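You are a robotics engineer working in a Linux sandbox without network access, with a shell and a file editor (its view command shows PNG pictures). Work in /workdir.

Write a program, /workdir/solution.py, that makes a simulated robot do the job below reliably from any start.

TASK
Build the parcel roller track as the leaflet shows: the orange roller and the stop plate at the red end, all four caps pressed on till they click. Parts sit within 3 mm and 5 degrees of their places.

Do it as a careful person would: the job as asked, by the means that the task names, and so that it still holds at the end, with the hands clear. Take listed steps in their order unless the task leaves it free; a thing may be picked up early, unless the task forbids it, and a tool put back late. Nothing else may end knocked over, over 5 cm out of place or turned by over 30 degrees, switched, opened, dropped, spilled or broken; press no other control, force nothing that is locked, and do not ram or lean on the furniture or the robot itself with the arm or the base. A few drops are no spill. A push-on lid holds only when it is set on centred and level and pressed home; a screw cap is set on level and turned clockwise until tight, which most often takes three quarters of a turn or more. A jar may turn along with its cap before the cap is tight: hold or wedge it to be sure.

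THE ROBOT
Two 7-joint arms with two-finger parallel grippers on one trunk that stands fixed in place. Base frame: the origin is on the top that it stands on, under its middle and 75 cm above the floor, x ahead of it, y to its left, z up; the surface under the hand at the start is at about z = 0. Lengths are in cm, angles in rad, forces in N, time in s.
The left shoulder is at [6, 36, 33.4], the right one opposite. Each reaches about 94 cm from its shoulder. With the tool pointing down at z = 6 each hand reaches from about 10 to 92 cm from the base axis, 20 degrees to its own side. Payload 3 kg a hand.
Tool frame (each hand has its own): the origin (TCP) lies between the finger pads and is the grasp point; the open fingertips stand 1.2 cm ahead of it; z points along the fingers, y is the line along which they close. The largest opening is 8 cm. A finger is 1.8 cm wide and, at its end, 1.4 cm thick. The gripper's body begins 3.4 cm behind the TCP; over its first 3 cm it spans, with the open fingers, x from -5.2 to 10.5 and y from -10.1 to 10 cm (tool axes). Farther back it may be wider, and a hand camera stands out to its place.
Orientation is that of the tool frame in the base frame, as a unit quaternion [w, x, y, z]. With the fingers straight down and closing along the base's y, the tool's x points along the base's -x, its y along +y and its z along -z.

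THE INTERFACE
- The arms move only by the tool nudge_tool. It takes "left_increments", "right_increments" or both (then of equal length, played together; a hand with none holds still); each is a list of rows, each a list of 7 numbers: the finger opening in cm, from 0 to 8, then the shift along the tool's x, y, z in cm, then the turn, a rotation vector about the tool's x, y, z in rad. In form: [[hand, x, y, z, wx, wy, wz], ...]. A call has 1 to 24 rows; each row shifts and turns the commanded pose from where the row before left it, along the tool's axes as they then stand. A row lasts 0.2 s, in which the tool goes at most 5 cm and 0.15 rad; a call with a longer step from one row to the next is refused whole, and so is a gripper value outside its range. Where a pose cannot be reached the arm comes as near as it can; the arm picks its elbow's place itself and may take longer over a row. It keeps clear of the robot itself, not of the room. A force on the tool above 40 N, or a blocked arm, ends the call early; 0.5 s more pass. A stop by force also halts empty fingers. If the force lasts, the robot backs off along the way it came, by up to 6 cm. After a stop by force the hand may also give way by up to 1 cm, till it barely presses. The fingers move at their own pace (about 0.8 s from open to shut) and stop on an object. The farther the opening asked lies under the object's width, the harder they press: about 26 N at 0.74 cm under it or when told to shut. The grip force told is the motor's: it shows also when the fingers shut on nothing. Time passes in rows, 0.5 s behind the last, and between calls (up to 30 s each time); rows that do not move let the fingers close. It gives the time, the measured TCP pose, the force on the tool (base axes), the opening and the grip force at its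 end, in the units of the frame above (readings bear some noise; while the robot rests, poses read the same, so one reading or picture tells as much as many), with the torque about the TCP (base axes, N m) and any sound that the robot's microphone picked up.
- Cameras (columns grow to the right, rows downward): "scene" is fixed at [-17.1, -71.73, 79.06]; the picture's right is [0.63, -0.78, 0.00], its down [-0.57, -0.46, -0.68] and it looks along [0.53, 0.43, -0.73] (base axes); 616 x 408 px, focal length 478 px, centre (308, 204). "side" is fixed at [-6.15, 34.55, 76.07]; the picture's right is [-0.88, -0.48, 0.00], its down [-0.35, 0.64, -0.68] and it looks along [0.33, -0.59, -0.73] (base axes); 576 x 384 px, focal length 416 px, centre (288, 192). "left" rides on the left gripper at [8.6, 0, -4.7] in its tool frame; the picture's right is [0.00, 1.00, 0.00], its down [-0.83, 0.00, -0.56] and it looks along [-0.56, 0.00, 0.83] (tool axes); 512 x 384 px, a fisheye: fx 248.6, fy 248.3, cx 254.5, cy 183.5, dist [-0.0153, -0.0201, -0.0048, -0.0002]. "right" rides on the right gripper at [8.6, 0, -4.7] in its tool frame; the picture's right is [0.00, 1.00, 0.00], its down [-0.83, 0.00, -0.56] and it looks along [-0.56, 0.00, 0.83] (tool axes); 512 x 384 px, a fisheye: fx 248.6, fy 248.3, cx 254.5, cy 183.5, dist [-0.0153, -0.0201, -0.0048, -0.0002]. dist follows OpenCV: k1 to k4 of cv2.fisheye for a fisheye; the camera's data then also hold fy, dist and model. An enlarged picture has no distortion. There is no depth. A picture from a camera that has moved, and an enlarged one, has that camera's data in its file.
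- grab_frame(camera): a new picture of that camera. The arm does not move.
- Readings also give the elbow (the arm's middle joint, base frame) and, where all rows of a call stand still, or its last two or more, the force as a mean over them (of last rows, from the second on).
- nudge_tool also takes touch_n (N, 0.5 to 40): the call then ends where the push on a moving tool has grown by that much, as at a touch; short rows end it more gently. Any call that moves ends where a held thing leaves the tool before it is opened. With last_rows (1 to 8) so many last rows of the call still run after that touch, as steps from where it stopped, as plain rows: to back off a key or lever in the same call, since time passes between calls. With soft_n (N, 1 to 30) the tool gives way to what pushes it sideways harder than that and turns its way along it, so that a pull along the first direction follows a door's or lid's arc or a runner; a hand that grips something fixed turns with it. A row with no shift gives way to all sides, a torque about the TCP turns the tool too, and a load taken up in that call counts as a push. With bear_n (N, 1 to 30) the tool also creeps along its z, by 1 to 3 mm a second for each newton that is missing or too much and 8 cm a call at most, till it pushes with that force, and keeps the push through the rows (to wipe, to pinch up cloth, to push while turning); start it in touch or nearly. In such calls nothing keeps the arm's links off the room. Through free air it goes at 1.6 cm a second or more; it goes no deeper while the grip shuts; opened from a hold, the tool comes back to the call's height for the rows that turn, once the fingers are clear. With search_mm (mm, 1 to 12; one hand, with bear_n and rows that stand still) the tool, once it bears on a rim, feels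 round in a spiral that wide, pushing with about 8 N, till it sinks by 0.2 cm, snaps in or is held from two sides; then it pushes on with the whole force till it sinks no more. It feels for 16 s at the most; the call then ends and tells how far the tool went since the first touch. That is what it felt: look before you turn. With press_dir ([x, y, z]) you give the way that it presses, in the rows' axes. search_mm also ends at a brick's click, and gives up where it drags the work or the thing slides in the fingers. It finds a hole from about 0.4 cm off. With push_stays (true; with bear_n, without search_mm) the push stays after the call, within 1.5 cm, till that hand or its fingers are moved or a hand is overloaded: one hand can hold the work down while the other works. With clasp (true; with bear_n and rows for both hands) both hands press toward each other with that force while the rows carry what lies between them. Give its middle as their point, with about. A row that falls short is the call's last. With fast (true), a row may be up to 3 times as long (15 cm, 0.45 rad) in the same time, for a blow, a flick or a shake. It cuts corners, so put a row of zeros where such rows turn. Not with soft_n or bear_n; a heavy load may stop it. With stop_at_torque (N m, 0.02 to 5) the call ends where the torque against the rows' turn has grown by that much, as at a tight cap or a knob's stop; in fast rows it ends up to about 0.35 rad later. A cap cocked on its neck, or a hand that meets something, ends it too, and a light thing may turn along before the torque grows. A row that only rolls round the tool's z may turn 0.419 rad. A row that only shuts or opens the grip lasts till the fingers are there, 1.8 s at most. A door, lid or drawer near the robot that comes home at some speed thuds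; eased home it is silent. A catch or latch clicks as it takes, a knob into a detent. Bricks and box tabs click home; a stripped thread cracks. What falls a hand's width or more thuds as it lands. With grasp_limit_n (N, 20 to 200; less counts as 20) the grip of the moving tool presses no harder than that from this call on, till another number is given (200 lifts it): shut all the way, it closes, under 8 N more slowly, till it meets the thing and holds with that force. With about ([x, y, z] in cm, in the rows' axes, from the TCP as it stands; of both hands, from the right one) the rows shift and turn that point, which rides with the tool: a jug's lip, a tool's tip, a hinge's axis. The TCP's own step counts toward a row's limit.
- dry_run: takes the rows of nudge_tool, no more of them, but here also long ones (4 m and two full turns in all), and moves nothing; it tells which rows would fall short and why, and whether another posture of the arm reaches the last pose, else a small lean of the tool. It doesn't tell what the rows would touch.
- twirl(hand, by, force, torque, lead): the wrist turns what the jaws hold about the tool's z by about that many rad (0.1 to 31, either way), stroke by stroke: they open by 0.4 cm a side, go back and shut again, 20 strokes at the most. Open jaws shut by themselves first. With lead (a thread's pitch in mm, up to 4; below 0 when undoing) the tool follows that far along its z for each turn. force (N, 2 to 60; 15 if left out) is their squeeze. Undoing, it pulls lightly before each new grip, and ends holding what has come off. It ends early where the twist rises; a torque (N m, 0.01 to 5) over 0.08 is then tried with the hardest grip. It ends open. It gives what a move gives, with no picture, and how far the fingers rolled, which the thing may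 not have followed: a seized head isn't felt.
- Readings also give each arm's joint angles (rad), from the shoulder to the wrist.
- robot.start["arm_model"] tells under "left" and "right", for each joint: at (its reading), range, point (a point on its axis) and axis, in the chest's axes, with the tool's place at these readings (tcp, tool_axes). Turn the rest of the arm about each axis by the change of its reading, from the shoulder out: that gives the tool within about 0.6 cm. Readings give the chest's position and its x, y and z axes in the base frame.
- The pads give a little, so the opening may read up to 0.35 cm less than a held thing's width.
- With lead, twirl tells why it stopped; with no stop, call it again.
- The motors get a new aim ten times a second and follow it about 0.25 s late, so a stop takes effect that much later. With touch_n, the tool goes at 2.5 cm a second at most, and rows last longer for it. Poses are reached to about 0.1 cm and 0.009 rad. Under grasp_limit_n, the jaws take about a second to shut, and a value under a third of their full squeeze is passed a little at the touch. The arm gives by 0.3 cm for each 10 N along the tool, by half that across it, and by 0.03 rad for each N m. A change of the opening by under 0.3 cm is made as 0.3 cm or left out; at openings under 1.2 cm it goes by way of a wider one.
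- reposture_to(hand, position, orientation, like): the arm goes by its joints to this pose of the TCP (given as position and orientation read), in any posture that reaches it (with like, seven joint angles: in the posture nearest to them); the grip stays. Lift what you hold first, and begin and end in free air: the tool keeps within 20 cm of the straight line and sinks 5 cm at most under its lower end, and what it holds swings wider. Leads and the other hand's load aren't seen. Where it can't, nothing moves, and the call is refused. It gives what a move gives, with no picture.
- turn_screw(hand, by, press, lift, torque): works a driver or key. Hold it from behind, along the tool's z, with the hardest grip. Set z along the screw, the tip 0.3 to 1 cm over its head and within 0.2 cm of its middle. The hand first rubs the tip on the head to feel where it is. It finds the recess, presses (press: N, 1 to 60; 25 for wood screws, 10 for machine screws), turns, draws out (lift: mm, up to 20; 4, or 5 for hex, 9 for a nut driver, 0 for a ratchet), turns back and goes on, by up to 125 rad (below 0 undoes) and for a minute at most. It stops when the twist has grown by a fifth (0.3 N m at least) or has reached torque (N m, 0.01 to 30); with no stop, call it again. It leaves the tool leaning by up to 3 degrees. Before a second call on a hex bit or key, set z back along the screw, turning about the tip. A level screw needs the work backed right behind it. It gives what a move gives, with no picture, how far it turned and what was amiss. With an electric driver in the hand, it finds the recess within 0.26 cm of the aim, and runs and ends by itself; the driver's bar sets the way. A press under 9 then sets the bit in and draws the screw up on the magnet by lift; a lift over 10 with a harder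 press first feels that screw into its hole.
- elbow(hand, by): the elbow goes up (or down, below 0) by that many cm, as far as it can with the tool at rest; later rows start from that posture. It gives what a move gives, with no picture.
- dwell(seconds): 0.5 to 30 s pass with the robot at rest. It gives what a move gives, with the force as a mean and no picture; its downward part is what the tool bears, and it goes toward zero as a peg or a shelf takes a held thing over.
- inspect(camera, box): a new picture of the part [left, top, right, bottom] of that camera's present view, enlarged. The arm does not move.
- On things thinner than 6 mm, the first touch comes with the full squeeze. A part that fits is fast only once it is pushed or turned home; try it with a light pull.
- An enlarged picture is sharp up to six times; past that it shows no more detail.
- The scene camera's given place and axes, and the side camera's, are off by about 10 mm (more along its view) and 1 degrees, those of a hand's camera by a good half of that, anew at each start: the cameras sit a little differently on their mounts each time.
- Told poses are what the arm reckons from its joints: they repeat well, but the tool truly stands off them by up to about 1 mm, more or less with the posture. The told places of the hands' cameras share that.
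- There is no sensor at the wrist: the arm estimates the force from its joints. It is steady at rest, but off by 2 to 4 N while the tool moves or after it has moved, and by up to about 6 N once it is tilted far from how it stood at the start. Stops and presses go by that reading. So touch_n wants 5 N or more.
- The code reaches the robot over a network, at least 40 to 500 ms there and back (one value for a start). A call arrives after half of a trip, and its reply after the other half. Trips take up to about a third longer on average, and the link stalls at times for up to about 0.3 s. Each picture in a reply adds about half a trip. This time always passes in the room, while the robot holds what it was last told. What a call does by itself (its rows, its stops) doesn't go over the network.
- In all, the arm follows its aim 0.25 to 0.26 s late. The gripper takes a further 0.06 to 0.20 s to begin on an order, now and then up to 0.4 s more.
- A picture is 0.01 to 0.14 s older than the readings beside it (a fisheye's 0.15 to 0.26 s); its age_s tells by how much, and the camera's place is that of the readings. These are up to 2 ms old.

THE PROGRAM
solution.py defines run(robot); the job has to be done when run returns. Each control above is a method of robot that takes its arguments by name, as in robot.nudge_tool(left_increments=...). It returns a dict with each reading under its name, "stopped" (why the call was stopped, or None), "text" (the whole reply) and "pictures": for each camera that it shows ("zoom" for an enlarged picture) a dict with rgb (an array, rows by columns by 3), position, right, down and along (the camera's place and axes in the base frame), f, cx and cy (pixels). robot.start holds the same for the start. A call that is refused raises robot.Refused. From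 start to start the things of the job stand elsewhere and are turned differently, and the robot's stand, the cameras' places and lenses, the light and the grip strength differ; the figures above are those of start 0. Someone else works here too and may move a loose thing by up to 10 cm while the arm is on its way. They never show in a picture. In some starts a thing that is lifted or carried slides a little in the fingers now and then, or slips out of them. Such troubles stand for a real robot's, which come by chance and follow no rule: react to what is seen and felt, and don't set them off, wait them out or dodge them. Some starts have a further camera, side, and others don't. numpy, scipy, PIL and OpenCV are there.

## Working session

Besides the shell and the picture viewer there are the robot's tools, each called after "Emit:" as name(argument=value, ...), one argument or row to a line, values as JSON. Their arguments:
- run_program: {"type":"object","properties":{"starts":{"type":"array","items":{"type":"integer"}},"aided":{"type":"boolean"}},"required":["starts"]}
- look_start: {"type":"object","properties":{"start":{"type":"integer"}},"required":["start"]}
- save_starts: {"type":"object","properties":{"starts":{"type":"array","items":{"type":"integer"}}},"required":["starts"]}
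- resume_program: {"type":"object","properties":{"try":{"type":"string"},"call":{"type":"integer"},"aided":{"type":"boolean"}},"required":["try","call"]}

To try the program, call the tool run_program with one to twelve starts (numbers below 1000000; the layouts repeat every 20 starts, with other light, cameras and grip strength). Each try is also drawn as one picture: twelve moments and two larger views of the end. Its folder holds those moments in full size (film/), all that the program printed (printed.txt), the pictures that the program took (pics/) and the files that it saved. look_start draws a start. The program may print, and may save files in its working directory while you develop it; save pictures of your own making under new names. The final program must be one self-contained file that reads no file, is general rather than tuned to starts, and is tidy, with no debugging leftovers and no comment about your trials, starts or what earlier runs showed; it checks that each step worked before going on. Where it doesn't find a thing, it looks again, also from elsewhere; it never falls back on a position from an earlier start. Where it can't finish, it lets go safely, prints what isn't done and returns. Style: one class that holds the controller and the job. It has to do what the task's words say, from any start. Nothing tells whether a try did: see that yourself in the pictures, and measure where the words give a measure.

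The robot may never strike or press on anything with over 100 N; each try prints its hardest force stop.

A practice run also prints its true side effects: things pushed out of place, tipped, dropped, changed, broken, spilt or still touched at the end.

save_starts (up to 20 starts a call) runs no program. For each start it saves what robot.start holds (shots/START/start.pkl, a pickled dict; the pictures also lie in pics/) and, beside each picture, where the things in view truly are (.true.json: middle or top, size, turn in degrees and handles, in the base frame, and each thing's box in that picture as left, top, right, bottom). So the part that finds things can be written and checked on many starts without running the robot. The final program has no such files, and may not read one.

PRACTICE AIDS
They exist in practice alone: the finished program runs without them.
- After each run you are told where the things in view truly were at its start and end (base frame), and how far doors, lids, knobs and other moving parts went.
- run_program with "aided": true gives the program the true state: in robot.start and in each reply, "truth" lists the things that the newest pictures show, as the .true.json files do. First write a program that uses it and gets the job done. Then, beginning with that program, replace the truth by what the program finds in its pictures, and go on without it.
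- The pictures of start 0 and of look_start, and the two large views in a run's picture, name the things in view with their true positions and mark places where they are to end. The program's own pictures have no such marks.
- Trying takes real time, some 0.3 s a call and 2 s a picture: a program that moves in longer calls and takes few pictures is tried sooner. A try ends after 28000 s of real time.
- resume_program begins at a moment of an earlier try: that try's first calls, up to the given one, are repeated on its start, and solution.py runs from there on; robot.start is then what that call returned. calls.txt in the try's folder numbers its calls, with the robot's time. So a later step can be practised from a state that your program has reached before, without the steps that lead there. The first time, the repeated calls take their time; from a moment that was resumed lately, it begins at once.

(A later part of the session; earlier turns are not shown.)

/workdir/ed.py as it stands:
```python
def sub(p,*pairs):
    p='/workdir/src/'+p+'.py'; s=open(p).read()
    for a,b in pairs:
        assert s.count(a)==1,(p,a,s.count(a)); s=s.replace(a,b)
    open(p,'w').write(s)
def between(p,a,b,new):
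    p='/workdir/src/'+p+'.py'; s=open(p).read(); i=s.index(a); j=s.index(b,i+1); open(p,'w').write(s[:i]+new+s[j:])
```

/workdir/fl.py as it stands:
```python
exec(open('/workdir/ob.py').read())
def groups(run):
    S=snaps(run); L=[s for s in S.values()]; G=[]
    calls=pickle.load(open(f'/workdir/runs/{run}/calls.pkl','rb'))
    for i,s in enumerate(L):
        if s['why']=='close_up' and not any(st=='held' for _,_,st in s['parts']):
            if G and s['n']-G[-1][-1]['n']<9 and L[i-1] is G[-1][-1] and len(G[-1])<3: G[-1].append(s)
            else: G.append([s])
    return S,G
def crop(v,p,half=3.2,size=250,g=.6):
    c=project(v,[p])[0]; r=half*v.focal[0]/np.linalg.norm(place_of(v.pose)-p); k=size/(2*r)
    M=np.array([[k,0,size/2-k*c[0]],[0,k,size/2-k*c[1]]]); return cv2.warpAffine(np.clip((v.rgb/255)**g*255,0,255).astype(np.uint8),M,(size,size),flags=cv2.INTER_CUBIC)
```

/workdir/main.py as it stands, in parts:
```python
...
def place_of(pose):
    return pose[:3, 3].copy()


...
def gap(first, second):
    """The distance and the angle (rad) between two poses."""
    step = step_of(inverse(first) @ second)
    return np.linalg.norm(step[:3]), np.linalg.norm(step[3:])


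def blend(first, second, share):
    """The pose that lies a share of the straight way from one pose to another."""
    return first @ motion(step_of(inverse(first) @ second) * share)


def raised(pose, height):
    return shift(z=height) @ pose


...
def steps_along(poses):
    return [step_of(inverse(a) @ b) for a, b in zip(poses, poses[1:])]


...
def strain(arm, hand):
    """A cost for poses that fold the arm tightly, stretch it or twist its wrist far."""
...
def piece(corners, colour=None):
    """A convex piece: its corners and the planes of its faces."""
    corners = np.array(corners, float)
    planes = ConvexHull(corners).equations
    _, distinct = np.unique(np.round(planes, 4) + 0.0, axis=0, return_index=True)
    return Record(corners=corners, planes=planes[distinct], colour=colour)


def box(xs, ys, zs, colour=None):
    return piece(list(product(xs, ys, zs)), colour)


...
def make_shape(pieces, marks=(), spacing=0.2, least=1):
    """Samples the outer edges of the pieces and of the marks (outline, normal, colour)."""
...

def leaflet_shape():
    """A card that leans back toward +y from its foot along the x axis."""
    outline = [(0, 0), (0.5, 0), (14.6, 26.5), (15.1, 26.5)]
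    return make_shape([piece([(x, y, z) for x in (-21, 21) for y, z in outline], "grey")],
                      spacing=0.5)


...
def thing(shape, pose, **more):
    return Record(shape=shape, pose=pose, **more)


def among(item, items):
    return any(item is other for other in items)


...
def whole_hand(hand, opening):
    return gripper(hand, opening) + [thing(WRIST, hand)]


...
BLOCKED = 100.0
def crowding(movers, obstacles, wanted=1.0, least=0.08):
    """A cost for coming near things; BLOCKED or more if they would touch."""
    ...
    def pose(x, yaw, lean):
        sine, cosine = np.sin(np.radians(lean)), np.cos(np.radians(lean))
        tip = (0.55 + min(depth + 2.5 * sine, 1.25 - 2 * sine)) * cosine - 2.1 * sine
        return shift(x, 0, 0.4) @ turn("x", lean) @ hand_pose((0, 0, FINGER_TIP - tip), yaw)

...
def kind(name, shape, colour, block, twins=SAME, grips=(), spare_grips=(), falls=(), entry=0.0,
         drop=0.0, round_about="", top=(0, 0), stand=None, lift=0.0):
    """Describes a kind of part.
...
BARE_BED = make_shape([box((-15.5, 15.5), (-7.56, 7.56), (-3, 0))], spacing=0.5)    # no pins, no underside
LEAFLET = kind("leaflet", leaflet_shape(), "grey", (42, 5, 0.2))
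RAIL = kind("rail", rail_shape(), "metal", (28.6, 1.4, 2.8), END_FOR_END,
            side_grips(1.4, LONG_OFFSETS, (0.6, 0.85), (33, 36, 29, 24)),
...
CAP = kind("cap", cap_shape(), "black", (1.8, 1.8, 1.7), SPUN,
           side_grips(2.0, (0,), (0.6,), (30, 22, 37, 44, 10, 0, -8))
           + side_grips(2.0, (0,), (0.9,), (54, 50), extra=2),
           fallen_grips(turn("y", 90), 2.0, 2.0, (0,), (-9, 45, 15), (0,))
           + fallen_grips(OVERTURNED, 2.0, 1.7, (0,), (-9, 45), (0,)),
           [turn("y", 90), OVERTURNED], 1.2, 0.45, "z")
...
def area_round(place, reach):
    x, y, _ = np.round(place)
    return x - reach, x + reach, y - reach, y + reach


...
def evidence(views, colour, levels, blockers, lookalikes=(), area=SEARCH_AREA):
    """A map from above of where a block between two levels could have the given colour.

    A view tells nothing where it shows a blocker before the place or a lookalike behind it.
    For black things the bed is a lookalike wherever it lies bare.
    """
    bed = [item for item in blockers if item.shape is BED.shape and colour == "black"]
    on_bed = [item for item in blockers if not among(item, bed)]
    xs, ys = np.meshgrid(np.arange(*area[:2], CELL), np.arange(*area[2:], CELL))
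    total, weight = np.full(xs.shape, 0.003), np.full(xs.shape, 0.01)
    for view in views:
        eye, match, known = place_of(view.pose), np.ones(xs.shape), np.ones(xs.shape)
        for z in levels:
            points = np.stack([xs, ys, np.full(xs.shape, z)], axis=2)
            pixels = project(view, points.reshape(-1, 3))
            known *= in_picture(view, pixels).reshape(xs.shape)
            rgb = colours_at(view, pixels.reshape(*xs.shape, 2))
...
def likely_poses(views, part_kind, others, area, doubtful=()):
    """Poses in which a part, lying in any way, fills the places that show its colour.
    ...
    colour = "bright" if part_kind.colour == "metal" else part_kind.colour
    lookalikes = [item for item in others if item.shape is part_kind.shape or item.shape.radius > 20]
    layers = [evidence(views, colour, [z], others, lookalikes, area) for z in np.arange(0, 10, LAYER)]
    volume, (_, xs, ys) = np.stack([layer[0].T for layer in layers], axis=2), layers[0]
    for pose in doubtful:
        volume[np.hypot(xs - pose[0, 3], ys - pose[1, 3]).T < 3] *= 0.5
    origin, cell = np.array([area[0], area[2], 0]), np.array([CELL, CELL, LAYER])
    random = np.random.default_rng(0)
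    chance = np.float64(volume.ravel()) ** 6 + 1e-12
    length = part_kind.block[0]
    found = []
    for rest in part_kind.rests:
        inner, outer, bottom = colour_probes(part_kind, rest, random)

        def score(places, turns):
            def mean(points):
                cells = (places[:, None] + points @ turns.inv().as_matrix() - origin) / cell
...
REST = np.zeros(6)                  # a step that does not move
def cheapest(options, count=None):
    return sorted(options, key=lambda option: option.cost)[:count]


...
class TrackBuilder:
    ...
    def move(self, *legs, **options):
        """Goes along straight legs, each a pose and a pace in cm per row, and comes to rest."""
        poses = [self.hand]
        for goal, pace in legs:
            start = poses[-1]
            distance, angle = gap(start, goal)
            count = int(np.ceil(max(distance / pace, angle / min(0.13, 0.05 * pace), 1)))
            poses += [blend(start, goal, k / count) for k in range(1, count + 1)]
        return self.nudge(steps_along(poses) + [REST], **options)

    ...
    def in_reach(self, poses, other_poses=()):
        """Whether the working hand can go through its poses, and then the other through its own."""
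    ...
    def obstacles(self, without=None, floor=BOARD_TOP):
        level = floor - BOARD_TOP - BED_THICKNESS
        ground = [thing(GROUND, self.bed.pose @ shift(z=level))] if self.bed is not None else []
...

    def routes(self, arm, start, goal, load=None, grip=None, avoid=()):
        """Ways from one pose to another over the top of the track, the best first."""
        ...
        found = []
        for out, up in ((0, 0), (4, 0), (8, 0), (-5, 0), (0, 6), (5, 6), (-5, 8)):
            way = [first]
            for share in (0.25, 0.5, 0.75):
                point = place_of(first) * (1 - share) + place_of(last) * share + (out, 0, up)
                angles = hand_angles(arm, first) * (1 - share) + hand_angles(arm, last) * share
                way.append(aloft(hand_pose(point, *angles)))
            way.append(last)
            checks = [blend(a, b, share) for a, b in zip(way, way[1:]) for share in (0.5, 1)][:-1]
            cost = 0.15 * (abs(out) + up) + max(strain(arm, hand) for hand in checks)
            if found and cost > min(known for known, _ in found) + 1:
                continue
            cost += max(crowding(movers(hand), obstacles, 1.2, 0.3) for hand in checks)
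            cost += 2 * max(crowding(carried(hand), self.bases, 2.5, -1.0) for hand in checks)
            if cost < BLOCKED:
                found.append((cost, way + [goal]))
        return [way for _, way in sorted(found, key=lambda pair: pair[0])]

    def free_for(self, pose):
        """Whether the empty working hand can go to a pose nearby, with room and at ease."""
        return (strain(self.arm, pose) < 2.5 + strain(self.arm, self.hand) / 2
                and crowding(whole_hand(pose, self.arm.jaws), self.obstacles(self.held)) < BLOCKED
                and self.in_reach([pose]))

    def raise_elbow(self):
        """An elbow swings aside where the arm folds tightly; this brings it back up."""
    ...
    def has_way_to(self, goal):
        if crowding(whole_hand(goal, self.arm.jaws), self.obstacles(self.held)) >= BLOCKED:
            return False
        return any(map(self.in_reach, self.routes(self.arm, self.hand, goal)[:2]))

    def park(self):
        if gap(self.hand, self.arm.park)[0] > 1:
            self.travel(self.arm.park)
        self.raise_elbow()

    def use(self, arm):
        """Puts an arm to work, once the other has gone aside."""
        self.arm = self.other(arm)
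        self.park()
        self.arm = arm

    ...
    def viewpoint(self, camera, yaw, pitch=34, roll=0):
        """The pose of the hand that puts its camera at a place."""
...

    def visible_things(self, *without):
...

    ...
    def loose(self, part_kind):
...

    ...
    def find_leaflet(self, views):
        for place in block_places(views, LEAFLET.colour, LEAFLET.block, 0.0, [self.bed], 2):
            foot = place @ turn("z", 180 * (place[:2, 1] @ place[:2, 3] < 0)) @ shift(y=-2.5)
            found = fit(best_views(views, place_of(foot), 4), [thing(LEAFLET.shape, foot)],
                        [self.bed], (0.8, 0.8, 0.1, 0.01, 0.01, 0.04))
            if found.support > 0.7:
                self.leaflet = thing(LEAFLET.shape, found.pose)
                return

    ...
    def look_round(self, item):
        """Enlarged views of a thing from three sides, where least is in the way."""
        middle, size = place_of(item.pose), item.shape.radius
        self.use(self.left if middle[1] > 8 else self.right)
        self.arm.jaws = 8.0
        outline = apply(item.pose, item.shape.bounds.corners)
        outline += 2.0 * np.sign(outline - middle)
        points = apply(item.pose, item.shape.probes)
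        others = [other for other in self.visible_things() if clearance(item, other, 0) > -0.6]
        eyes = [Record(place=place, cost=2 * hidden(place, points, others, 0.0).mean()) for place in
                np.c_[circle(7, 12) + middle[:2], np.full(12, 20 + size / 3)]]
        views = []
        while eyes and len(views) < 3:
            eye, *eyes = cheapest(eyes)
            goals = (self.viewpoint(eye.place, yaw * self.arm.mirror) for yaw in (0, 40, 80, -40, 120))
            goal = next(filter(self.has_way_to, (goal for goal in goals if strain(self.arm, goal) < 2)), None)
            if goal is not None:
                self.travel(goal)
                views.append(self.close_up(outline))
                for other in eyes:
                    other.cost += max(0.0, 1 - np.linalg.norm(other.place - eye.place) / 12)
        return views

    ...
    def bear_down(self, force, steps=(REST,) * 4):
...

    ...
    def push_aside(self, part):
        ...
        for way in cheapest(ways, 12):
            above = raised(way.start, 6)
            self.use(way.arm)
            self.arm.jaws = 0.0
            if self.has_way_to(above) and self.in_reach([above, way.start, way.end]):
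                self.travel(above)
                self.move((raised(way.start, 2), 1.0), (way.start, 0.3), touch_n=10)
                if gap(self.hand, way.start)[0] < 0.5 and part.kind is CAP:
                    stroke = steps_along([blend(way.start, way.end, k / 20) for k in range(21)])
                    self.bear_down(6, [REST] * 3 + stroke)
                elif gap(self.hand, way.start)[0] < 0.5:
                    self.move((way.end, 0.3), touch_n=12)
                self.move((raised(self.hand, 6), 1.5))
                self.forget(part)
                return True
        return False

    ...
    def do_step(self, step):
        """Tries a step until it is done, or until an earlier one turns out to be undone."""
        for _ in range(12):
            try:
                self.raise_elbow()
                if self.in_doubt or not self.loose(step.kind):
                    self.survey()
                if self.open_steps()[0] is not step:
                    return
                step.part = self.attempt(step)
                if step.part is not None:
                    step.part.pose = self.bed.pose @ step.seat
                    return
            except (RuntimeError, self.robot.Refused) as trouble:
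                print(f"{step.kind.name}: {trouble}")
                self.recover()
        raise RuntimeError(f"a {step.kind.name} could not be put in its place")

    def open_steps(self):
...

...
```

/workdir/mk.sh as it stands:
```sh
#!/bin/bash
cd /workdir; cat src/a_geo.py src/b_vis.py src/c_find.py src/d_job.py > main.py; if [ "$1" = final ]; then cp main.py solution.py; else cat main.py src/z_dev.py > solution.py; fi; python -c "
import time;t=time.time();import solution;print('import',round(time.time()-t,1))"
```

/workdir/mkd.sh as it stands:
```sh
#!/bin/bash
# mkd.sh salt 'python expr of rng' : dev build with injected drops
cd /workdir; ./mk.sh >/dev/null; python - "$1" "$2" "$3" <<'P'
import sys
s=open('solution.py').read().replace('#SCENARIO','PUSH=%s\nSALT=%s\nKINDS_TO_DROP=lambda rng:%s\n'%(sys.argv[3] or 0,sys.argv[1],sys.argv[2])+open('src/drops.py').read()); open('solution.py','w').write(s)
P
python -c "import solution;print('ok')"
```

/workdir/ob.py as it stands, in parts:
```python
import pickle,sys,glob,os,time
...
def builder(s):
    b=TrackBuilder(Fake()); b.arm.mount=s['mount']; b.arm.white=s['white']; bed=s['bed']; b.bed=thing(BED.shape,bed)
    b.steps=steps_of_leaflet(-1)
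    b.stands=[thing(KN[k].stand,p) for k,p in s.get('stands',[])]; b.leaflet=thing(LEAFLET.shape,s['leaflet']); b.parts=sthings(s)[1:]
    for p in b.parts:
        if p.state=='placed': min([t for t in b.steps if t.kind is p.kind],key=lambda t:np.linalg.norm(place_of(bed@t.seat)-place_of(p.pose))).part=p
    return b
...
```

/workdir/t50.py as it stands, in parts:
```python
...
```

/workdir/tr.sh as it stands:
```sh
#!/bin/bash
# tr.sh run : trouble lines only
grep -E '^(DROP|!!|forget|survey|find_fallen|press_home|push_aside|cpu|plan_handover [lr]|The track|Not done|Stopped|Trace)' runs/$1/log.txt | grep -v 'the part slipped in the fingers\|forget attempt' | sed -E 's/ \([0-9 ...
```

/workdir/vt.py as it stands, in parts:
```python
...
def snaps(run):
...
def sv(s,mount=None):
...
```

```bash
cd /workdir && python - <<'E'
from ed import *
sub('a_geo',('''def raised(pose, height):''','''def way_between(first, second, pace):
    """Poses along the straight way to the second pose, at most `pace` apart and little turned."""
    distance, angle = gap(first, second)
    count = int(np.ceil(max(distance / pace, angle / min(0.13, 0.05 * pace), 1)))
    return [blend(first, second, k / count) for k in range(1, count + 1)]


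def raised(pose, height):'''),
('''def leaflet_shape():
    """A card that leans back toward +y from its foot along the x axis."""
    outline = [(0, 0), (0.5, 0), (14.6, 26.5), (15.1, 26.5)]
    return make_shape([piece([(x, y, z) for x in (-21, 21) for y, z in outline], "grey")],
                      spacing=0.5)
''','''def leaflet_shape(half_width, backs):
    """A card that leans toward +y from its foot along the x axis; `backs` are its rear edges."""
    outline = [(0, 0), (backs[0], 0), (14.6, 26.5), (backs[1], 26.5)]
    return make_shape([piece([(x, y, z) for x in (-half_width, half_width) for y, z in outline], "grey")],
                      spacing=0.5)
'''))
sub('c_find',('''LEAFLET = kind("leaflet", leaflet_shape(), "grey", (42, 5, 0.2))
''','''RED_PATCH = make_shape([box((12.0, 15.1), (-4.7, 4.7), (-0.5, 0.3))], spacing=3)
LEAFLET = kind("leaflet", leaflet_shape(21, (0.5, 15.1)), "grey", (42, 5, 0.2))
LEAFLET_ROOM = leaflet_shape(23, (19, 19))      # with its stand and a margin at the ends
'''),
('''    For black things the bed is a lookalike wherever it lies bare.
''','''    For black things the bed is a lookalike wherever it lies bare, but for its red patch.
'''),
('''    on_bed = [item for item in blockers if not among(item, bed)]
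''','''    on_bed = [thing(RED_PATCH, item.pose) if among(item, bed) else item for item in blockers]
'''))
sub('d_job',('''            start = poses[-1]
            distance, angle = gap(start, goal)
            count = int(np.ceil(max(distance / pace, angle / min(0.13, 0.05 * pace), 1)))
            poses += [blend(start, goal, k / count) for k in range(1, count + 1)]
''','''            poses += way_between(poses[-1], goal, pace)
'''),
('''            checks = [blend(a, b, share) for a, b in zip(way, way[1:]) for share in (0.5, 1)][:-1]
''','''            checks = [hand for a, b in zip(way, way[1:]) for hand in way_between(a, b, 4.0)][:-1]
'''),
('''        return (strain(self.arm, pose) < 2.5 + strain(self.arm, self.hand) / 2
                and crowding(whole_hand(pose, self.arm.jaws), self.obstacles(self.held)) < BLOCKED
                and self.in_reach([pose]))
''','''        return (strain(self.arm, pose) < 2.5 + strain(self.arm, self.hand) / 2
                and all(self.clears(hand) for hand in way_between(self.hand, pose, 3.5))
                and self.in_reach([pose]))
'''),
('''    def free_for(self, pose):''','''    def clears(self, hand, margin=0.08):
        """Whether the working hand would keep a margin to everything at a pose."""
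        return crowding(whole_hand(hand, self.arm.jaws), self.obstacles(self.held), 2.0, margin) < BLOCKED

    def free_for(self, pose):'''),
('''        if crowding(whole_hand(goal, self.arm.jaws), self.obstacles(self.held)) >= BLOCKED:
            return False
        return any(map(self.in_reach, self.routes(self.arm, self.hand, goal)[:2]))
''','''        return self.clears(goal) and any(map(self.in_reach, self.routes(self.arm, self.hand, goal)[:2]))
'''),
('''                self.leaflet = thing(LEAFLET.shape, found.pose)''','''                self.leaflet = thing(LEAFLET_ROOM, found.pose)'''),
('''        while eyes and len(views) < 3:
            eye, *eyes = cheapest(eyes)
            goals = (self.viewpoint(eye.place, yaw * self.arm.mirror) for yaw in (0, 40, 80, -40, 120))
            goal = next(filter(self.has_way_to, (goal for goal in goals if strain(self.arm, goal) < 2)), None)
''','''        self.raise_elbow()
        while eyes and len(views) < 3:
            eye, *eyes = cheapest(eyes)
            goals = (self.viewpoint(eye.place, yaw * self.arm.mirror) for yaw in (0, 40, 80, -40, 120))
            goal = next((goal for goal in goals if strain(self.arm, goal) < 2 and self.clears(goal, 1.2)
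                         and self.has_way_to(goal)), None)
'''))
E
sed -i 's/b.leaflet=thing(LEAFLET.shape,s/b.leaflet=thing(LEAFLET_ROOM,s/' ob.py
./mk.sh; cat > t51.py <<'E'
exec(open('/workdir/fl.py').read())
for run,ns in (('041_start47',None),('041_start52',None)):
    S=snaps(run); L=list(S.values())
    tri=[L[i:i+3] for i in range(len(L)-2) if all(s['why']=='look_over' for s in L[i:i+3]) and abs(L[i]['hand'][0,3]-36)<.5 and abs(L[i+2]['hand'][0,3]-36)<.5 and (i==0 or L[i-1]['why']!='look_over') and L[i]['leaflet'] is not None]
    for g in tri[2:7]:
        s=g[-1]; b=builder(s); V=[sv(x) for x in g]; others=b.visible_things()+b.room
        P=likely_poses(V,CAP,others,area_round((26,-37,0),13))
        print(run,s['n'],[tuple(map(float,np.round(place_of(p),1))) for p in P[:7]])
    print('  truth',[t[1:] for t in s['truth'] if 'cap' in t[0]])
E
python t51.py
```

```text
import 0.9
041_start47 657 [(24.6, -38.7, 2.9), (24.6, -38.6, 2.8), (24.6, -38.7, 2.7), (27.7, -37.6, 3.3), (27.9, -37.6, 3.2), (27.8, -37.6, 3.3), (28.2, -38.4, 4.3)]
041_start47 868 [(24.6, -38.6, 2.8), (24.5, -38.6, 2.9), (24.7, -38.7, 2.6), (27.7, -37.5, 3.2), (27.9, -37.7, 3.3), (27.8, -37.5, 3.3), (28.6, -38.5, 4.7)]
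041_start47 1041 [(24.5, -38.6, 2.7), (24.5, -38.7, 3.0), (24.6, -38.7, 2.8), (27.7, -37.5, 3.2), (27.7, -37.6, 3.3), (27.9, -37.7, 3.2), (28.1, -38.2, 4.4)]
041_start47 1210 [(29.3, -41.9, 0.8), (29.5, -42.1, 0.9), (29.3, -42.0, 0.8), (26.1, -43.5, 1.4), (26.0, -43.4, 1.2), (25.9, -43.3, 1.1), (18.9, -26.0, 6.9)]
041_start47 1389 [(23.9, -38.9, 2.8), (23.9, -39.1, 2.8), (23.9, -39.1, 2.6), (27.2, -38.2, 3.9), (27.1, -38.1, 3.5), (27.1, -37.9, 3.5), (26.9, -37.7, 2.6)]
  truth [([17.3, -10.7, 7.3], -168.0, 0), ([26.8, -37.6, 2.3], -137.0, 0), ([16.9, -37.5, 7.3], -50.0, 0), ([23.9, -38.8, 2.4], -94.0, 86)]
041_start52 793 [(25.0, -37.2, 3.2), (25.1, -37.3, 3.4), (25.0, -36.9, 3.3), (18.6, -26.6, 5.4), (24.8, -36.3, 1.8), (28.1, -43.3, 1.5), (18.3, -26.1, 5.1)]
041_start52 955 [(25.0, -37.1, 3.3), (25.1, -37.2, 3.5), (24.9, -37.1, 3.3), (25.3, -37.5, 4.5), (25.2, -37.6, 4.4), (18.7, -26.6, 5.3), (28.0, -43.0, 1.0)]
041_start52 1246 [(25.1, -37.0, 3.3), (25.0, -37.2, 3.5), (25.0, -37.2, 3.4), (25.2, -36.7, 2.2), (18.7, -26.2, 5.4), (24.9, -36.7, 1.5), (19.1, -25.7, 6.2)]
041_start52 1577 [(25.1, -37.2, 3.3), (25.1, -37.2, 3.4), (25.0, -37.2, 3.4), (25.4, -37.7, 4.4), (25.3, -37.8, 4.7), (18.6, -25.6, 5.4), (29.7, -39.0, 5.2)]
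041_start52 1855 [(25.0, -37.1, 3.1), (25.1, -37.2, 3.4), (25.5, -37.6, 4.3), (24.9, -36.6, 2.6), (25.4, -37.5, 4.3), (18.7, -25.8, 5.4), (29.3, -38.7, 5.8)]
  truth [([29.4, -37.4, 7.3], -3.0, 0), ([17.8, -10.6, 7.3], 75.0, 0), ([24.9, -37.0, 2.3], -130.0, 0), ([17.8, -37.4, 7.3], -30.0, 0)]
```

```bash
cd /workdir && python - <<'E'
from ed import *
sub('d_job',('''        """Tries a step until it is done, or until an earlier one turns out to be undone."""
        for _ in range(12):
''','''        """Tries a step until it is done, or until an earlier one turns out to be undone."""
        vain_searches = 0
        for _ in range(12):
'''),('''                if self.open_steps()[0] is not step:
                    return
''','''                if self.open_steps()[0] is not step:
                    return
                vain_searches = 0 if self.loose(step.kind) else vain_searches + 1
                if vain_searches > 3:
                    break
'''))
E
./mkd.sh 44 '[]' 2
```

```text
ok
```

Emit:
run_program(
  starts=[30,44,47,52],
  aided=true,
)

```text
start 30: the program ran to its end; ended at 1217 s after 675 calls; force stops 0; side effects: none; picture: runs/042_start30/film.png
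truly, at the start (base frame, cm): slotted rail middle [29.8, -4.0, 2.0], turned 0.0 degrees; yellow guide bar middle [29.8, 6.4, 1.7], turned 0.0 degrees; slotted rail middle [29.8, 1.2, 2.0], turned 0.0 degrees; yellow guide bar middle [29.8, 11.6, 1.7], turned 0.0 degrees; blue roller middle [22.4, -45.6, 2.1], turned -90.0 degrees; blue roller middle [22.4, -58.6, 2.1], turned -90.0 degrees; blue roller middle [37.2, -45.6, 2.1], turned -90.0 degrees; blue roller middle [37.2, -52.1, 2.1], turned -90.0 degrees; orange brake roller middle [22.4, -52.1, 2.1], turned -90.0 degrees; red stop plate middle [40.3, -13.5, 3.9], turned 0.0 degrees; green ramp middle [39.2, -33.0, 2.2], turned 0.0 degrees; push cap middle [34.8, -11.9, 1.5], turned 176.0 degrees; push cap middle [34.8, -15.5, 1.5], turned -90.0 degrees; push cap middle [34.8, -32.5, 1.5], turned -90.0 degrees; push cap middle [34.8, -38.0, 1.5], turned -90.0 degrees; track leaflet middle [55.2, -24.0, 13.3], turned -90.0 degrees
truly, at the end (base frame, cm): slotted rail middle [17.7, -24.0, 2.8], turned -90.0 degrees; yellow guide bar middle [17.7, -23.9, 5.3], turned 90.0 degrees; slotted rail middle [29.5, -24.0, 2.8], turned -90.0 degrees; yellow guide bar middle [29.5, -24.0, 5.3], turned -90.0 degrees; blue roller middle [23.6, -15.4, 3.3], turned -90.0 degrees; blue roller middle [23.6, -24.1, 3.3], turned -90.0 degrees; blue roller middle [23.6, -19.8, 3.3], turned -90.0 degrees; blue roller middle [23.6, -28.4, 3.3], turned -90.0 degrees; orange brake roller middle [23.6, -32.7, 3.3], turned -90.0 degrees; red stop plate middle [23.6, -35.6, 4.5], turned -90.0 degrees; green ramp middle [23.6, -11.4, 3.0], turned -90.0 degrees; push cap middle [17.8, -37.4, 7.3], turned 113.0 degrees; push cap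 middle [17.8, -10.6, 7.3], turned -11.0 degrees; push cap middle [29.4, -37.4, 7.3], turned -142.0 degrees; push cap middle [29.4, -10.6, 7.3], turned -3.0 degrees; washcloth middle [23.0, -79.8, 2.2], its own corners [[21.9, -84.6, 0.3], [29.1, -75.8, 0.3], [19.6, -77.7, 3.9], [13.7, -86.8, 0.3]], 28% lying open
done 15 /15 attempt #472 the part slipped in the fingers; pick #573 the part is no longer where it was 0.00/-64;

start 44: the program ran to its end; ended at 1042 s after 885 calls; force stops 0; side effects: none; picture: runs/042_start44/film.png
truly, at the start (base frame, cm): slotted rail middle [25.3, -4.9, 2.0], turned 179.0 degrees; yellow guide bar middle [29.8, 6.4, 1.7], turned 0.0 degrees; slotted rail middle [29.8, 1.2, 2.0], turned 0.0 degrees; yellow guide bar middle [29.8, 11.6, 1.7], turned 0.0 degrees; blue roller middle [22.4, -45.6, 2.1], turned -90.0 degrees; blue roller middle [22.4, -58.6, 2.1], turned -90.0 degrees; blue roller middle [37.2, -45.6, 2.1], turned -90.0 degrees; blue roller middle [37.2, -52.1, 2.1], turned -90.0 degrees; orange brake roller middle [22.4, -52.1, 2.1], turned -90.0 degrees; red stop plate middle [40.3, -13.5, 3.9], turned 0.0 degrees; green ramp middle [39.2, -33.0, 2.2], turned 0.0 degrees; push cap middle [37.1, -12.0, 1.5], turned 77.0 degrees; push cap middle [36.9, -18.0, 1.5], turned 5.0 degrees; push cap middle [34.8, -32.5, 1.5], turned -90.0 degrees; push cap middle [34.8, -38.0, 1.5], turned -90.0 degrees; track leaflet middle [55.2, -24.0, 13.3], turned -90.0 degrees
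truly, at the end (base frame, cm): slotted rail middle [29.5, -24.0, 2.8], turned 90.0 degrees; yellow guide bar middle [17.8, -24.1, 5.3], turned 90.0 degrees; slotted rail middle [17.8, -24.0, 2.8], turned 90.0 degrees; yellow guide bar middle [29.5, -24.0, 5.3], turned -90.0 degrees; blue roller middle [23.6, -15.4, 3.3], turned -90.0 degrees; blue roller middle [23.6, -24.0, 3.3], turned -90.0 degrees; blue roller middle [23.6, -19.7, 3.3], turned -90.0 degrees; blue roller middle [23.6, -28.4, 3.3], turned -90.0 degrees; orange brake roller middle [23.7, -32.7, 3.3], turned -90.0 degrees; red stop plate middle [23.6, -35.6, 4.5], turned -90.0 degrees; green ramp middle [23.7, -11.4, 3.0], turned -90.0 degrees; push cap middle [29.4, -10.6, 7.3], turned 134.0 degrees; push cap middle [17.8, -10.6, 7.3], turned 66.0 degrees; push cap middle [29.4, -37.4, 7.3], turned -130.0 degrees; push cap middle [17.8, -37.4, 7.3], turned -41.0 degrees; washcloth middle [23.0, -79.8, 2.2], its own corners [[21.9, -84.6, 0.3], [29.1, -75.8, 0.3], [19.6, -77.7, 3.9], [13.7, -86.8, 0.3]], 28% lying open
truly, parts that move: right drawer of the table slides from 0 (shut) to 310 (open) mm: 0 at the start, 0 to 0 on the way, 0 at the end
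done 15 /15 put_on_pin #471 the part lies badly in the fingers; attempt #549 the part slipped in the fingers;

start 47: the program ran to its end; ended at 1022 s after 675 calls; force stops 0; side effects: none; picture: runs/042_start47/film.png
truly, at the start (base frame, cm): slotted rail middle [29.8, -4.0, 2.0], turned 0.0 degrees; yellow guide bar middle [29.8, 6.4, 1.7], turned 0.0 degrees; slotted rail middle [29.8, 1.2, 2.0], turned 0.0 degrees; yellow guide bar middle [29.8, 11.6, 1.7], turned 0.0 degrees; blue roller middle [22.4, -45.6, 2.1], turned -90.0 degrees; blue roller middle [22.4, -58.6, 2.1], turned -90.0 degrees; blue roller middle [37.2, -45.6, 2.1], turned -90.0 degrees; blue roller middle [37.2, -52.1, 2.1], turned -90.0 degrees; orange brake roller middle [22.4, -52.1, 2.1], turned -90.0 degrees; red stop plate middle [40.3, -13.5, 3.9], turned 0.0 degrees; green ramp middle [41.6, -27.9, 2.2], turned 6.0 degrees; push cap middle [37.5, -9.7, 1.5], turned 93.0 degrees; push cap middle [36.0, -19.3, 1.5], turned -54.0 degrees; push cap middle [34.8, -32.5, 1.5], turned -90.0 degrees; push cap middle [34.8, -38.0, 1.5], turned -90.0 degrees; track leaflet middle [55.2, -24.0, 13.3], turned -90.0 degrees
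truly, at the end (base frame, cm): slotted rail middle [17.8, -24.0, 2.8], turned -90.0 degrees; yellow guide bar middle [29.5, -24.1, 5.3], turned -90.0 degrees; slotted rail middle [29.5, -24.0, 2.8], turned -90.0 degrees; yellow guide bar middle [17.8, -24.0, 5.3], turned 90.0 degrees; blue roller middle [23.7, -15.5, 3.3], turned -90.0 degrees; blue roller middle [23.6, -19.8, 3.3], turned -90.0 degrees; blue roller middle [23.6, -28.3, 3.3], turned -90.0 degrees; blue roller middle [23.7, -24.0, 3.3], turned -90.0 degrees; orange brake roller middle [23.7, -32.7, 3.3], turned -90.0 degrees; red stop plate middle [23.7, -35.7, 4.5], turned -90.0 degrees; green ramp middle [23.7, -11.3, 3.0], turned -90.0 degrees; push cap middle [29.4, -37.4, 7.3], turned 63.0 degrees; push cap middle [17.8, -10.6, 7.3], turned 16.0 degrees; push cap middle [29.4, -10.6, 7.3], turned -20.0 degrees; push cap middle [17.8, -37.4, 7.3], turned -27.0 degrees; washcloth middle [23.0, -79.8, 2.2], its own corners [[21.9, -84.6, 0.3], [29.1, -75.8, 0.3], [19.6, -77.7, 3.9], [13.7, -86.8, 0.3]], 28% lying open
done 15 /15 pick #400 the part is no longer where it was 0.00/-207; attempt #518 the part slipped in the fingers;

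start 52: the program ran to its end; ended at 1518 s after 979 calls; force stops 0; side effects: none; picture: runs/042_start52/film.png
truly, at the start (base frame, cm): slotted rail middle [29.8, -4.0, 2.0], turned 0.0 degrees; yellow guide bar middle [29.8, 6.4, 1.7], turned 0.0 degrees; slotted rail middle [29.8, 1.2, 2.0], turned 0.0 degrees; yellow guide bar middle [29.8, 11.6, 1.7], turned 0.0 degrees; blue roller middle [22.4, -45.6, 2.1], turned -90.0 degrees; blue roller middle [22.4, -58.6, 2.1], turned -90.0 degrees; blue roller middle [37.2, -45.6, 2.1], turned -90.0 degrees; blue roller middle [37.2, -52.1, 2.1], turned -90.0 degrees; orange brake roller middle [22.4, -52.1, 2.1], turned -90.0 degrees; red stop plate middle [40.3, -13.5, 3.9], turned 0.0 degrees; green ramp middle [39.2, -33.0, 2.2], turned 0.0 degrees; push cap middle [35.9, -12.4, 1.5], turned -156.0 degrees; push cap middle [35.4, -18.5, 1.5], turned -4.0 degrees; push cap middle [34.8, -32.5, 1.5], turned -90.0 degrees; push cap middle [34.8, -38.0, 1.5], turned -90.0 degrees; track leaflet middle [55.2, -24.0, 13.3], turned -90.0 degrees
truly, at the end (base frame, cm): slotted rail middle [17.9, -24.0, 2.8], turned -90.0 degrees; yellow guide bar middle [17.8, -23.9, 5.3], turned 90.0 degrees; slotted rail middle [29.5, -24.0, 2.8], turned -90.0 degrees; yellow guide bar middle [29.5, -23.9, 5.3], turned -90.0 degrees; blue roller middle [23.7, -15.4, 3.3], turned -90.0 degrees; blue roller middle [23.7, -19.7, 3.3], turned -90.0 degrees; blue roller middle [23.7, -24.0, 3.3], turned -90.0 degrees; blue roller middle [23.8, -28.3, 3.3], turned -90.0 degrees; orange brake roller middle [23.7, -32.6, 3.3], turned -90.0 degrees; red stop plate middle [23.8, -35.6, 4.5], turned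 -90.0 degrees; green ramp middle [23.6, -11.3, 3.0], turned -90.0 degrees; push cap middle [17.8, -37.4, 7.3], turned 123.0 degrees; push cap middle [29.4, -10.6, 7.3], turned 154.0 degrees; push cap middle [17.8, -10.6, 7.3], turned -20.0 degrees; push cap middle [29.4, -37.4, 7.3], turned -110.0 degrees; washcloth middle [23.0, -79.8, 2.2], its own corners [[21.9, -84.6, 0.3], [29.1, -75.8, 0.3], [19.6, -77.7, 3.9], [13.7, -86.8, 0.3]], 28% lying open
done 15 /15 attempt #472 the part slipped in the fingers;
```

```bash
cd /workdir && for s in 30 44 47 52; do echo "== $s"; N=24 ./tr.sh 042_start$s; done; python t50.py 042_start30 042_start52 | cut -c1-700 | sed 's/np.float64//g'
```

```text
== 30
DROP nook 24.175651339770805
find_fallen cap True cap[23.85 -39.06 2.31] y52.0 t0.7 T[23.9, -39.1, 2.3] y34.0 t0
survey missing [] open 4
!! pick #573 the part is no longer where it was 0.00/-64
find_fallen cap True cap[37.46 -23.81 1.47] y18.0 t0.7 T[37.5, -23.8, 1.5] y-94.0 t0
survey missing [] open 2
survey missing [] open 0 
The track is built.
cpu 161 real 1408
== 44
!! put_on_pin #471 the part lies badly in the fingers 
survey missing [] open 4 
DROP nook 24.48998785196918
find_fallen cap True cap[24.40 -37.43 2.29] y-112.0 t1.6 T[24.4, -37.5, 2.3] y-14.0 t0
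survey missing [] open 3
forget push_aside cap[24.40 -37.43 2.29] y-112.0 t1.6 0.91/124 
push_aside True
find_fallen cap True cap[24.41 -37.45 2.29] y-108.4 t1.2 T[24.4, -37.5, 2.3] y-14.0 t0
survey missing [] open 1
survey missing [] open 0 
The track is built.
cpu 267 real 1357
== 47
forget push_aside ramp[41.52 -27.89 2.17] y-84.6 t0.0 0.95/307 
push_aside True
find_fallen ramp True ramp[37.83 -28.15 2.17] y-84.9 t0.0 T[37.9, -28.2, 2.2] y5.0 t0
survey missing [] open 8
!! pick #400 the part is no longer where it was 0.00/-207
find_fallen guide bar True guide bar[29.03 0.79 1.74] y0.3 t1.8 T[29.0, 0.8, 1.7] y0.0 t0
survey missing [] open 6
DROP nook 24.7997105269123
find_fallen cap True cap[25.69 -39.06 2.38] y21.8 t0.6 T[25.7, -39.1, 2.3] y-119.0 t0
survey missing [] open 4
survey missing [] open 0 
The track is built.
cpu 195 real 1226
== 52
DROP nook 25.21148902137716
find_fallen cap True cap[24.22 -36.86 2.30] y119.6 t0.6 T[24.1, -37.0, 2.3] y-103.0 t0
survey missing [] open 3
forget push_aside cap[24.22 -36.86 2.30] y119.6 t0.6 1.00/121 
push_aside True
find_fallen cap True cap[24.23 -36.85 2.33] y-77.7 t1.0 T[24.1, -37.0, 2.3] y-103.0 t0
survey missing [] open 1
forget push_aside cap[24.23 -36.85 2.33] y-77.7 t1.0 0.86/73 
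push_aside True
find_fallen cap True cap[22.60 -40.74 1.61] y89.2 t87.7 T[22.5, -40.9, 1.6] y-173.0 t86
survey missing [] open 1
forget push_aside cap[22.60 -40.74 1.61] y89.2 t87.7 0.93/93 
push_aside True
find_fallen cap True cap[22.59 -40.79 1.59] y-101.0 t85.2 T[22.5, -40.9, 1.6] y-173.0 t86
survey missing [] open 1
forget push_aside cap[22.59 -40.79 1.59] y-101.0 t85.2 0.95/94 
push_aside True
find_fallen cap True cap[22.56 -42.43 1.49] y-128.4 t179.0 T[22.5, -42.6, 1.5] y112.0 t180
survey missing [] open 1
forget set_down cap[29.84 1.33 2.17] y180.0 t112.0 0.54/32 
find_fallen cap True cap[30.77 1.23 1.61] y-179.4 t87.2 T[30.7, 1.1, 1.6] y100.0 t86
survey missing [] open 1
forget set_down cap[29.84 1.33 2.15] y180.0 t20.0 0.62/28 
find_fallen cap True cap[29.91 1.83 1.54] y38.0 t0.1 T[29.8, 1.7, 1.5] y163.0 t0
042_start30 [(310, 'r', (0.1)), (311, 'r', (0.2)), (312, 'r', (0.4)), (339, 'r', (0.4)), (340, 'r', (0.3)), (341, 'r', (0.7)), (437, 'r', (0.8)), (440, 'r', (0.8)), (466, 'r', (0.7)), (467, 'r', (0.7)), (468, 'r', (0.8))]
   lowest elbows [(44, 476, 'r', ((8.0), (-5.0), (44.0))), (45, 470, 'r', ((9.0), (-6.0), (45.0))), (45, 471, 'r', ((10.0), (-6.0), (45.0)))]
042_start52 [(305, 'r', (0.1)), (306, 'r', (0.1)), (307, 'r', (0.4)), (334, 'r', (0.4)), (335, 'r', (0.4)), (336, 'r', (0.7)), (436, 'r', (0.4)), (437, 'r', (0.5)), (438, 'r', (0.8))]
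   lowest elbows [(50, 908, 'r', ((34.0), (-34.0), (50.0))), (50, 909, 'r', ((34.0), (-34.0), (50.0))), (51, 810, 'r', ((-6.0), (-60.0), (51.0)))]
```

```bash
cd /workdir && grep -B6 '^forget push_aside cap' runs/042_start52/log.txt | grep -v ' dry' | cut -c1-260; echo; grep -B9 '^!! put_on_pin' runs/042_start44/log.txt | cut -c1-220
```

```text
  #582 881s R[25.31 -37.44 10.94][-90 60 0] F[-1 -0 2] op0.00 J[-1.5 -0.0 0.8 3.0 0.8 1.2 0.2] 
  #583 885s R[25.28 -37.53 4.95][-89 60 0] F[-1 1 1] op0.00 J[-1.5 0.4 0.7 2.9 0.6 0.8 0.2] 
  #584 890s R[22.51 -42.44 3.52][-89 60 0] F[-1 1 1] op0.00 J[-1.5 0.4 0.5 2.8 0.4 0.9 0.2] 
  #585 892s R[22.53 -42.34 9.52][-90 60 0] F[-0 1 -1] op0.00 J[-1.5 0.1 0.6 2.9 0.6 1.1 0.2] 
forget push_aside cap[24.22 -36.86 2.30] y119.6 t0.6 1.00/121 
--
  #623 960s R[25.23 -37.48 10.94][-90 60 -0] F[-2 0 1] op0.00 J[-2.4 0.2 1.6 3.0 0.7 1.1 0.3] 
  #624 964s R[25.40 -37.51 4.99][-90 60 -0] F[-2 0 -1] op0.00 J[-1.8 0.5 0.9 2.9 0.4 0.8 0.3] 
  #625 969s R[22.58 -42.33 3.81][-90 60 -0] F[-2 1 -1] op0.00 J[-1.8 0.5 0.7 2.9 0.3 0.9 0.3] 
  #626 971s R[22.52 -42.36 9.70][-90 60 -0] F[-0 0 -2] op0.00 J[-1.9 0.1 0.9 2.9 0.5 1.1 0.2] 
forget push_aside cap[24.23 -36.85 2.33] y-77.7 t1.0 0.86/73 
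--
workable_plan NONE 
workable_plan NONE 
  #714 1089s R[21.62 -41.40 10.17][-90 60 0] F[-2 1 2] op0.00 J[-2.7 0.7 1.3 3.0 -0.3 1.0 0.8] 
  #715 1093s R[21.47 -41.42 4.30][-90 60 0] F[-1 1 1] op0.00 J[-2.3 0.8 0.9 2.9 -0.4 0.9 0.8] 
  #716 1099s R[21.50 -46.89 2.80][-90 59 0] F[-2 7 6] op0.00 J[-2.3 0.8 0.9 2.7 -0.3 1.0 0.7] 
  #717 1100s R[21.49 -47.01 8.68][-90 60 0] F[-3 1 -2] op0.00 J[-2.5 0.7 1.2 2.8 -0.2 1.1 0.7] 
forget push_aside cap[22.60 -40.74 1.61] y89.2 t87.7 0.93/93 
--
workable_plan NONE 
workable_plan NONE 
  #808 1224s R[21.50 -41.35 10.25][-90 60 0] F[-2 0 1] op0.00 J[-2.7 0.7 1.3 3.0 -0.3 1.0 0.8] 
  #809 1228s R[21.54 -41.46 4.25][-90 60 0] F[-1 -1 0] op0.00 J[-2.3 0.8 0.9 2.9 -0.4 0.9 0.8] 
  #810 1233s R[21.52 -46.88 2.82][-90 60 0] F[-0 6 6] op0.00 J[-2.3 0.8 0.9 2.7 -0.4 1.0 0.7] 
  #811 1234s R[21.50 -47.06 8.68][-90 60 0] F[-2 0 -3] op0.00 J[-2.5 0.7 1.2 2.8 -0.2 1.1 0.7] 
forget push_aside cap[22.59 -40.79 1.59] y-101.0 t85.2 0.95/94 

  #461 573s R[35.00 -38.27 5.98][-60 50 -0] F[-2 0 4] op3.19 J[-1.5 0.6 1.0 2.6 -0.1 0.9 0.7] 
  #462 576s R[34.97 -38.28 2.59][-60 50 -0] F[-2 1 3] op3.19 J[-1.4 0.7 0.9 2.6 -0.1 0.9 0.7] 
  #463 577s R[34.97 -38.29 2.58][-60 50 -0] F[-2 1 4] op1.88 J[-1.4 0.7 0.9 2.6 -0.1 0.9 0.7] 
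  #464 579s R[34.94 -38.23 5.00][-60 50 -0] F[-2 0 2] op1.88 J[-1.5 0.7 1.0 2.6 -0.1 0.9 0.7] 
pick True   T[34.7, -38.0, 3.9] y-90.0 t0 
  #466 582s R[19.76 -37.82 10.91][-11 50 -0] F[-1 -1 1] op1.88 J[-2.0 0.4 1.7 2.9 -0.4 1.2 0.4] 
locate_held 0.79/45 0.80/52 0.80/52 cap[19.41 -37.80 10.08] y-10.4 t1.3 slid[-0.11 -0.05 0.26][0.0 -1.7 0.0] T[19.4, -37.8, 9.8] y-40.0 t1 
locate_track 0.93/334 0.92/333 0.94/342 [23.67 -24.01 1.39] y-89.9 t0.3 
  #471 586s R[18.30 -37.40 9.75][-10 52 0] F[-1 -0 1] op1.88 J[-1.9 0.3 1.6 3.0 -0.4 1.2 0.3] 
!! put_on_pin #471 the part lies badly in the fingers 
```

```bash
cd /workdir && python - <<'E'
from ed import *
sub('d_job',('''                    stroke = steps_along([blend(way.start, way.end, k / 20) for k in range(21)])
                    self.bear_down(6, [REST] * 3 + stroke)
''','''                    self.bear_down(7)
                    self.bear_down(7, steps_along([way.start, *way_between(way.start, way.end, 0.3)]))
'''))
E
./mk.sh; rm -rf old/src_043; cp -r src old/src_043
```

```text
import 0.9
```

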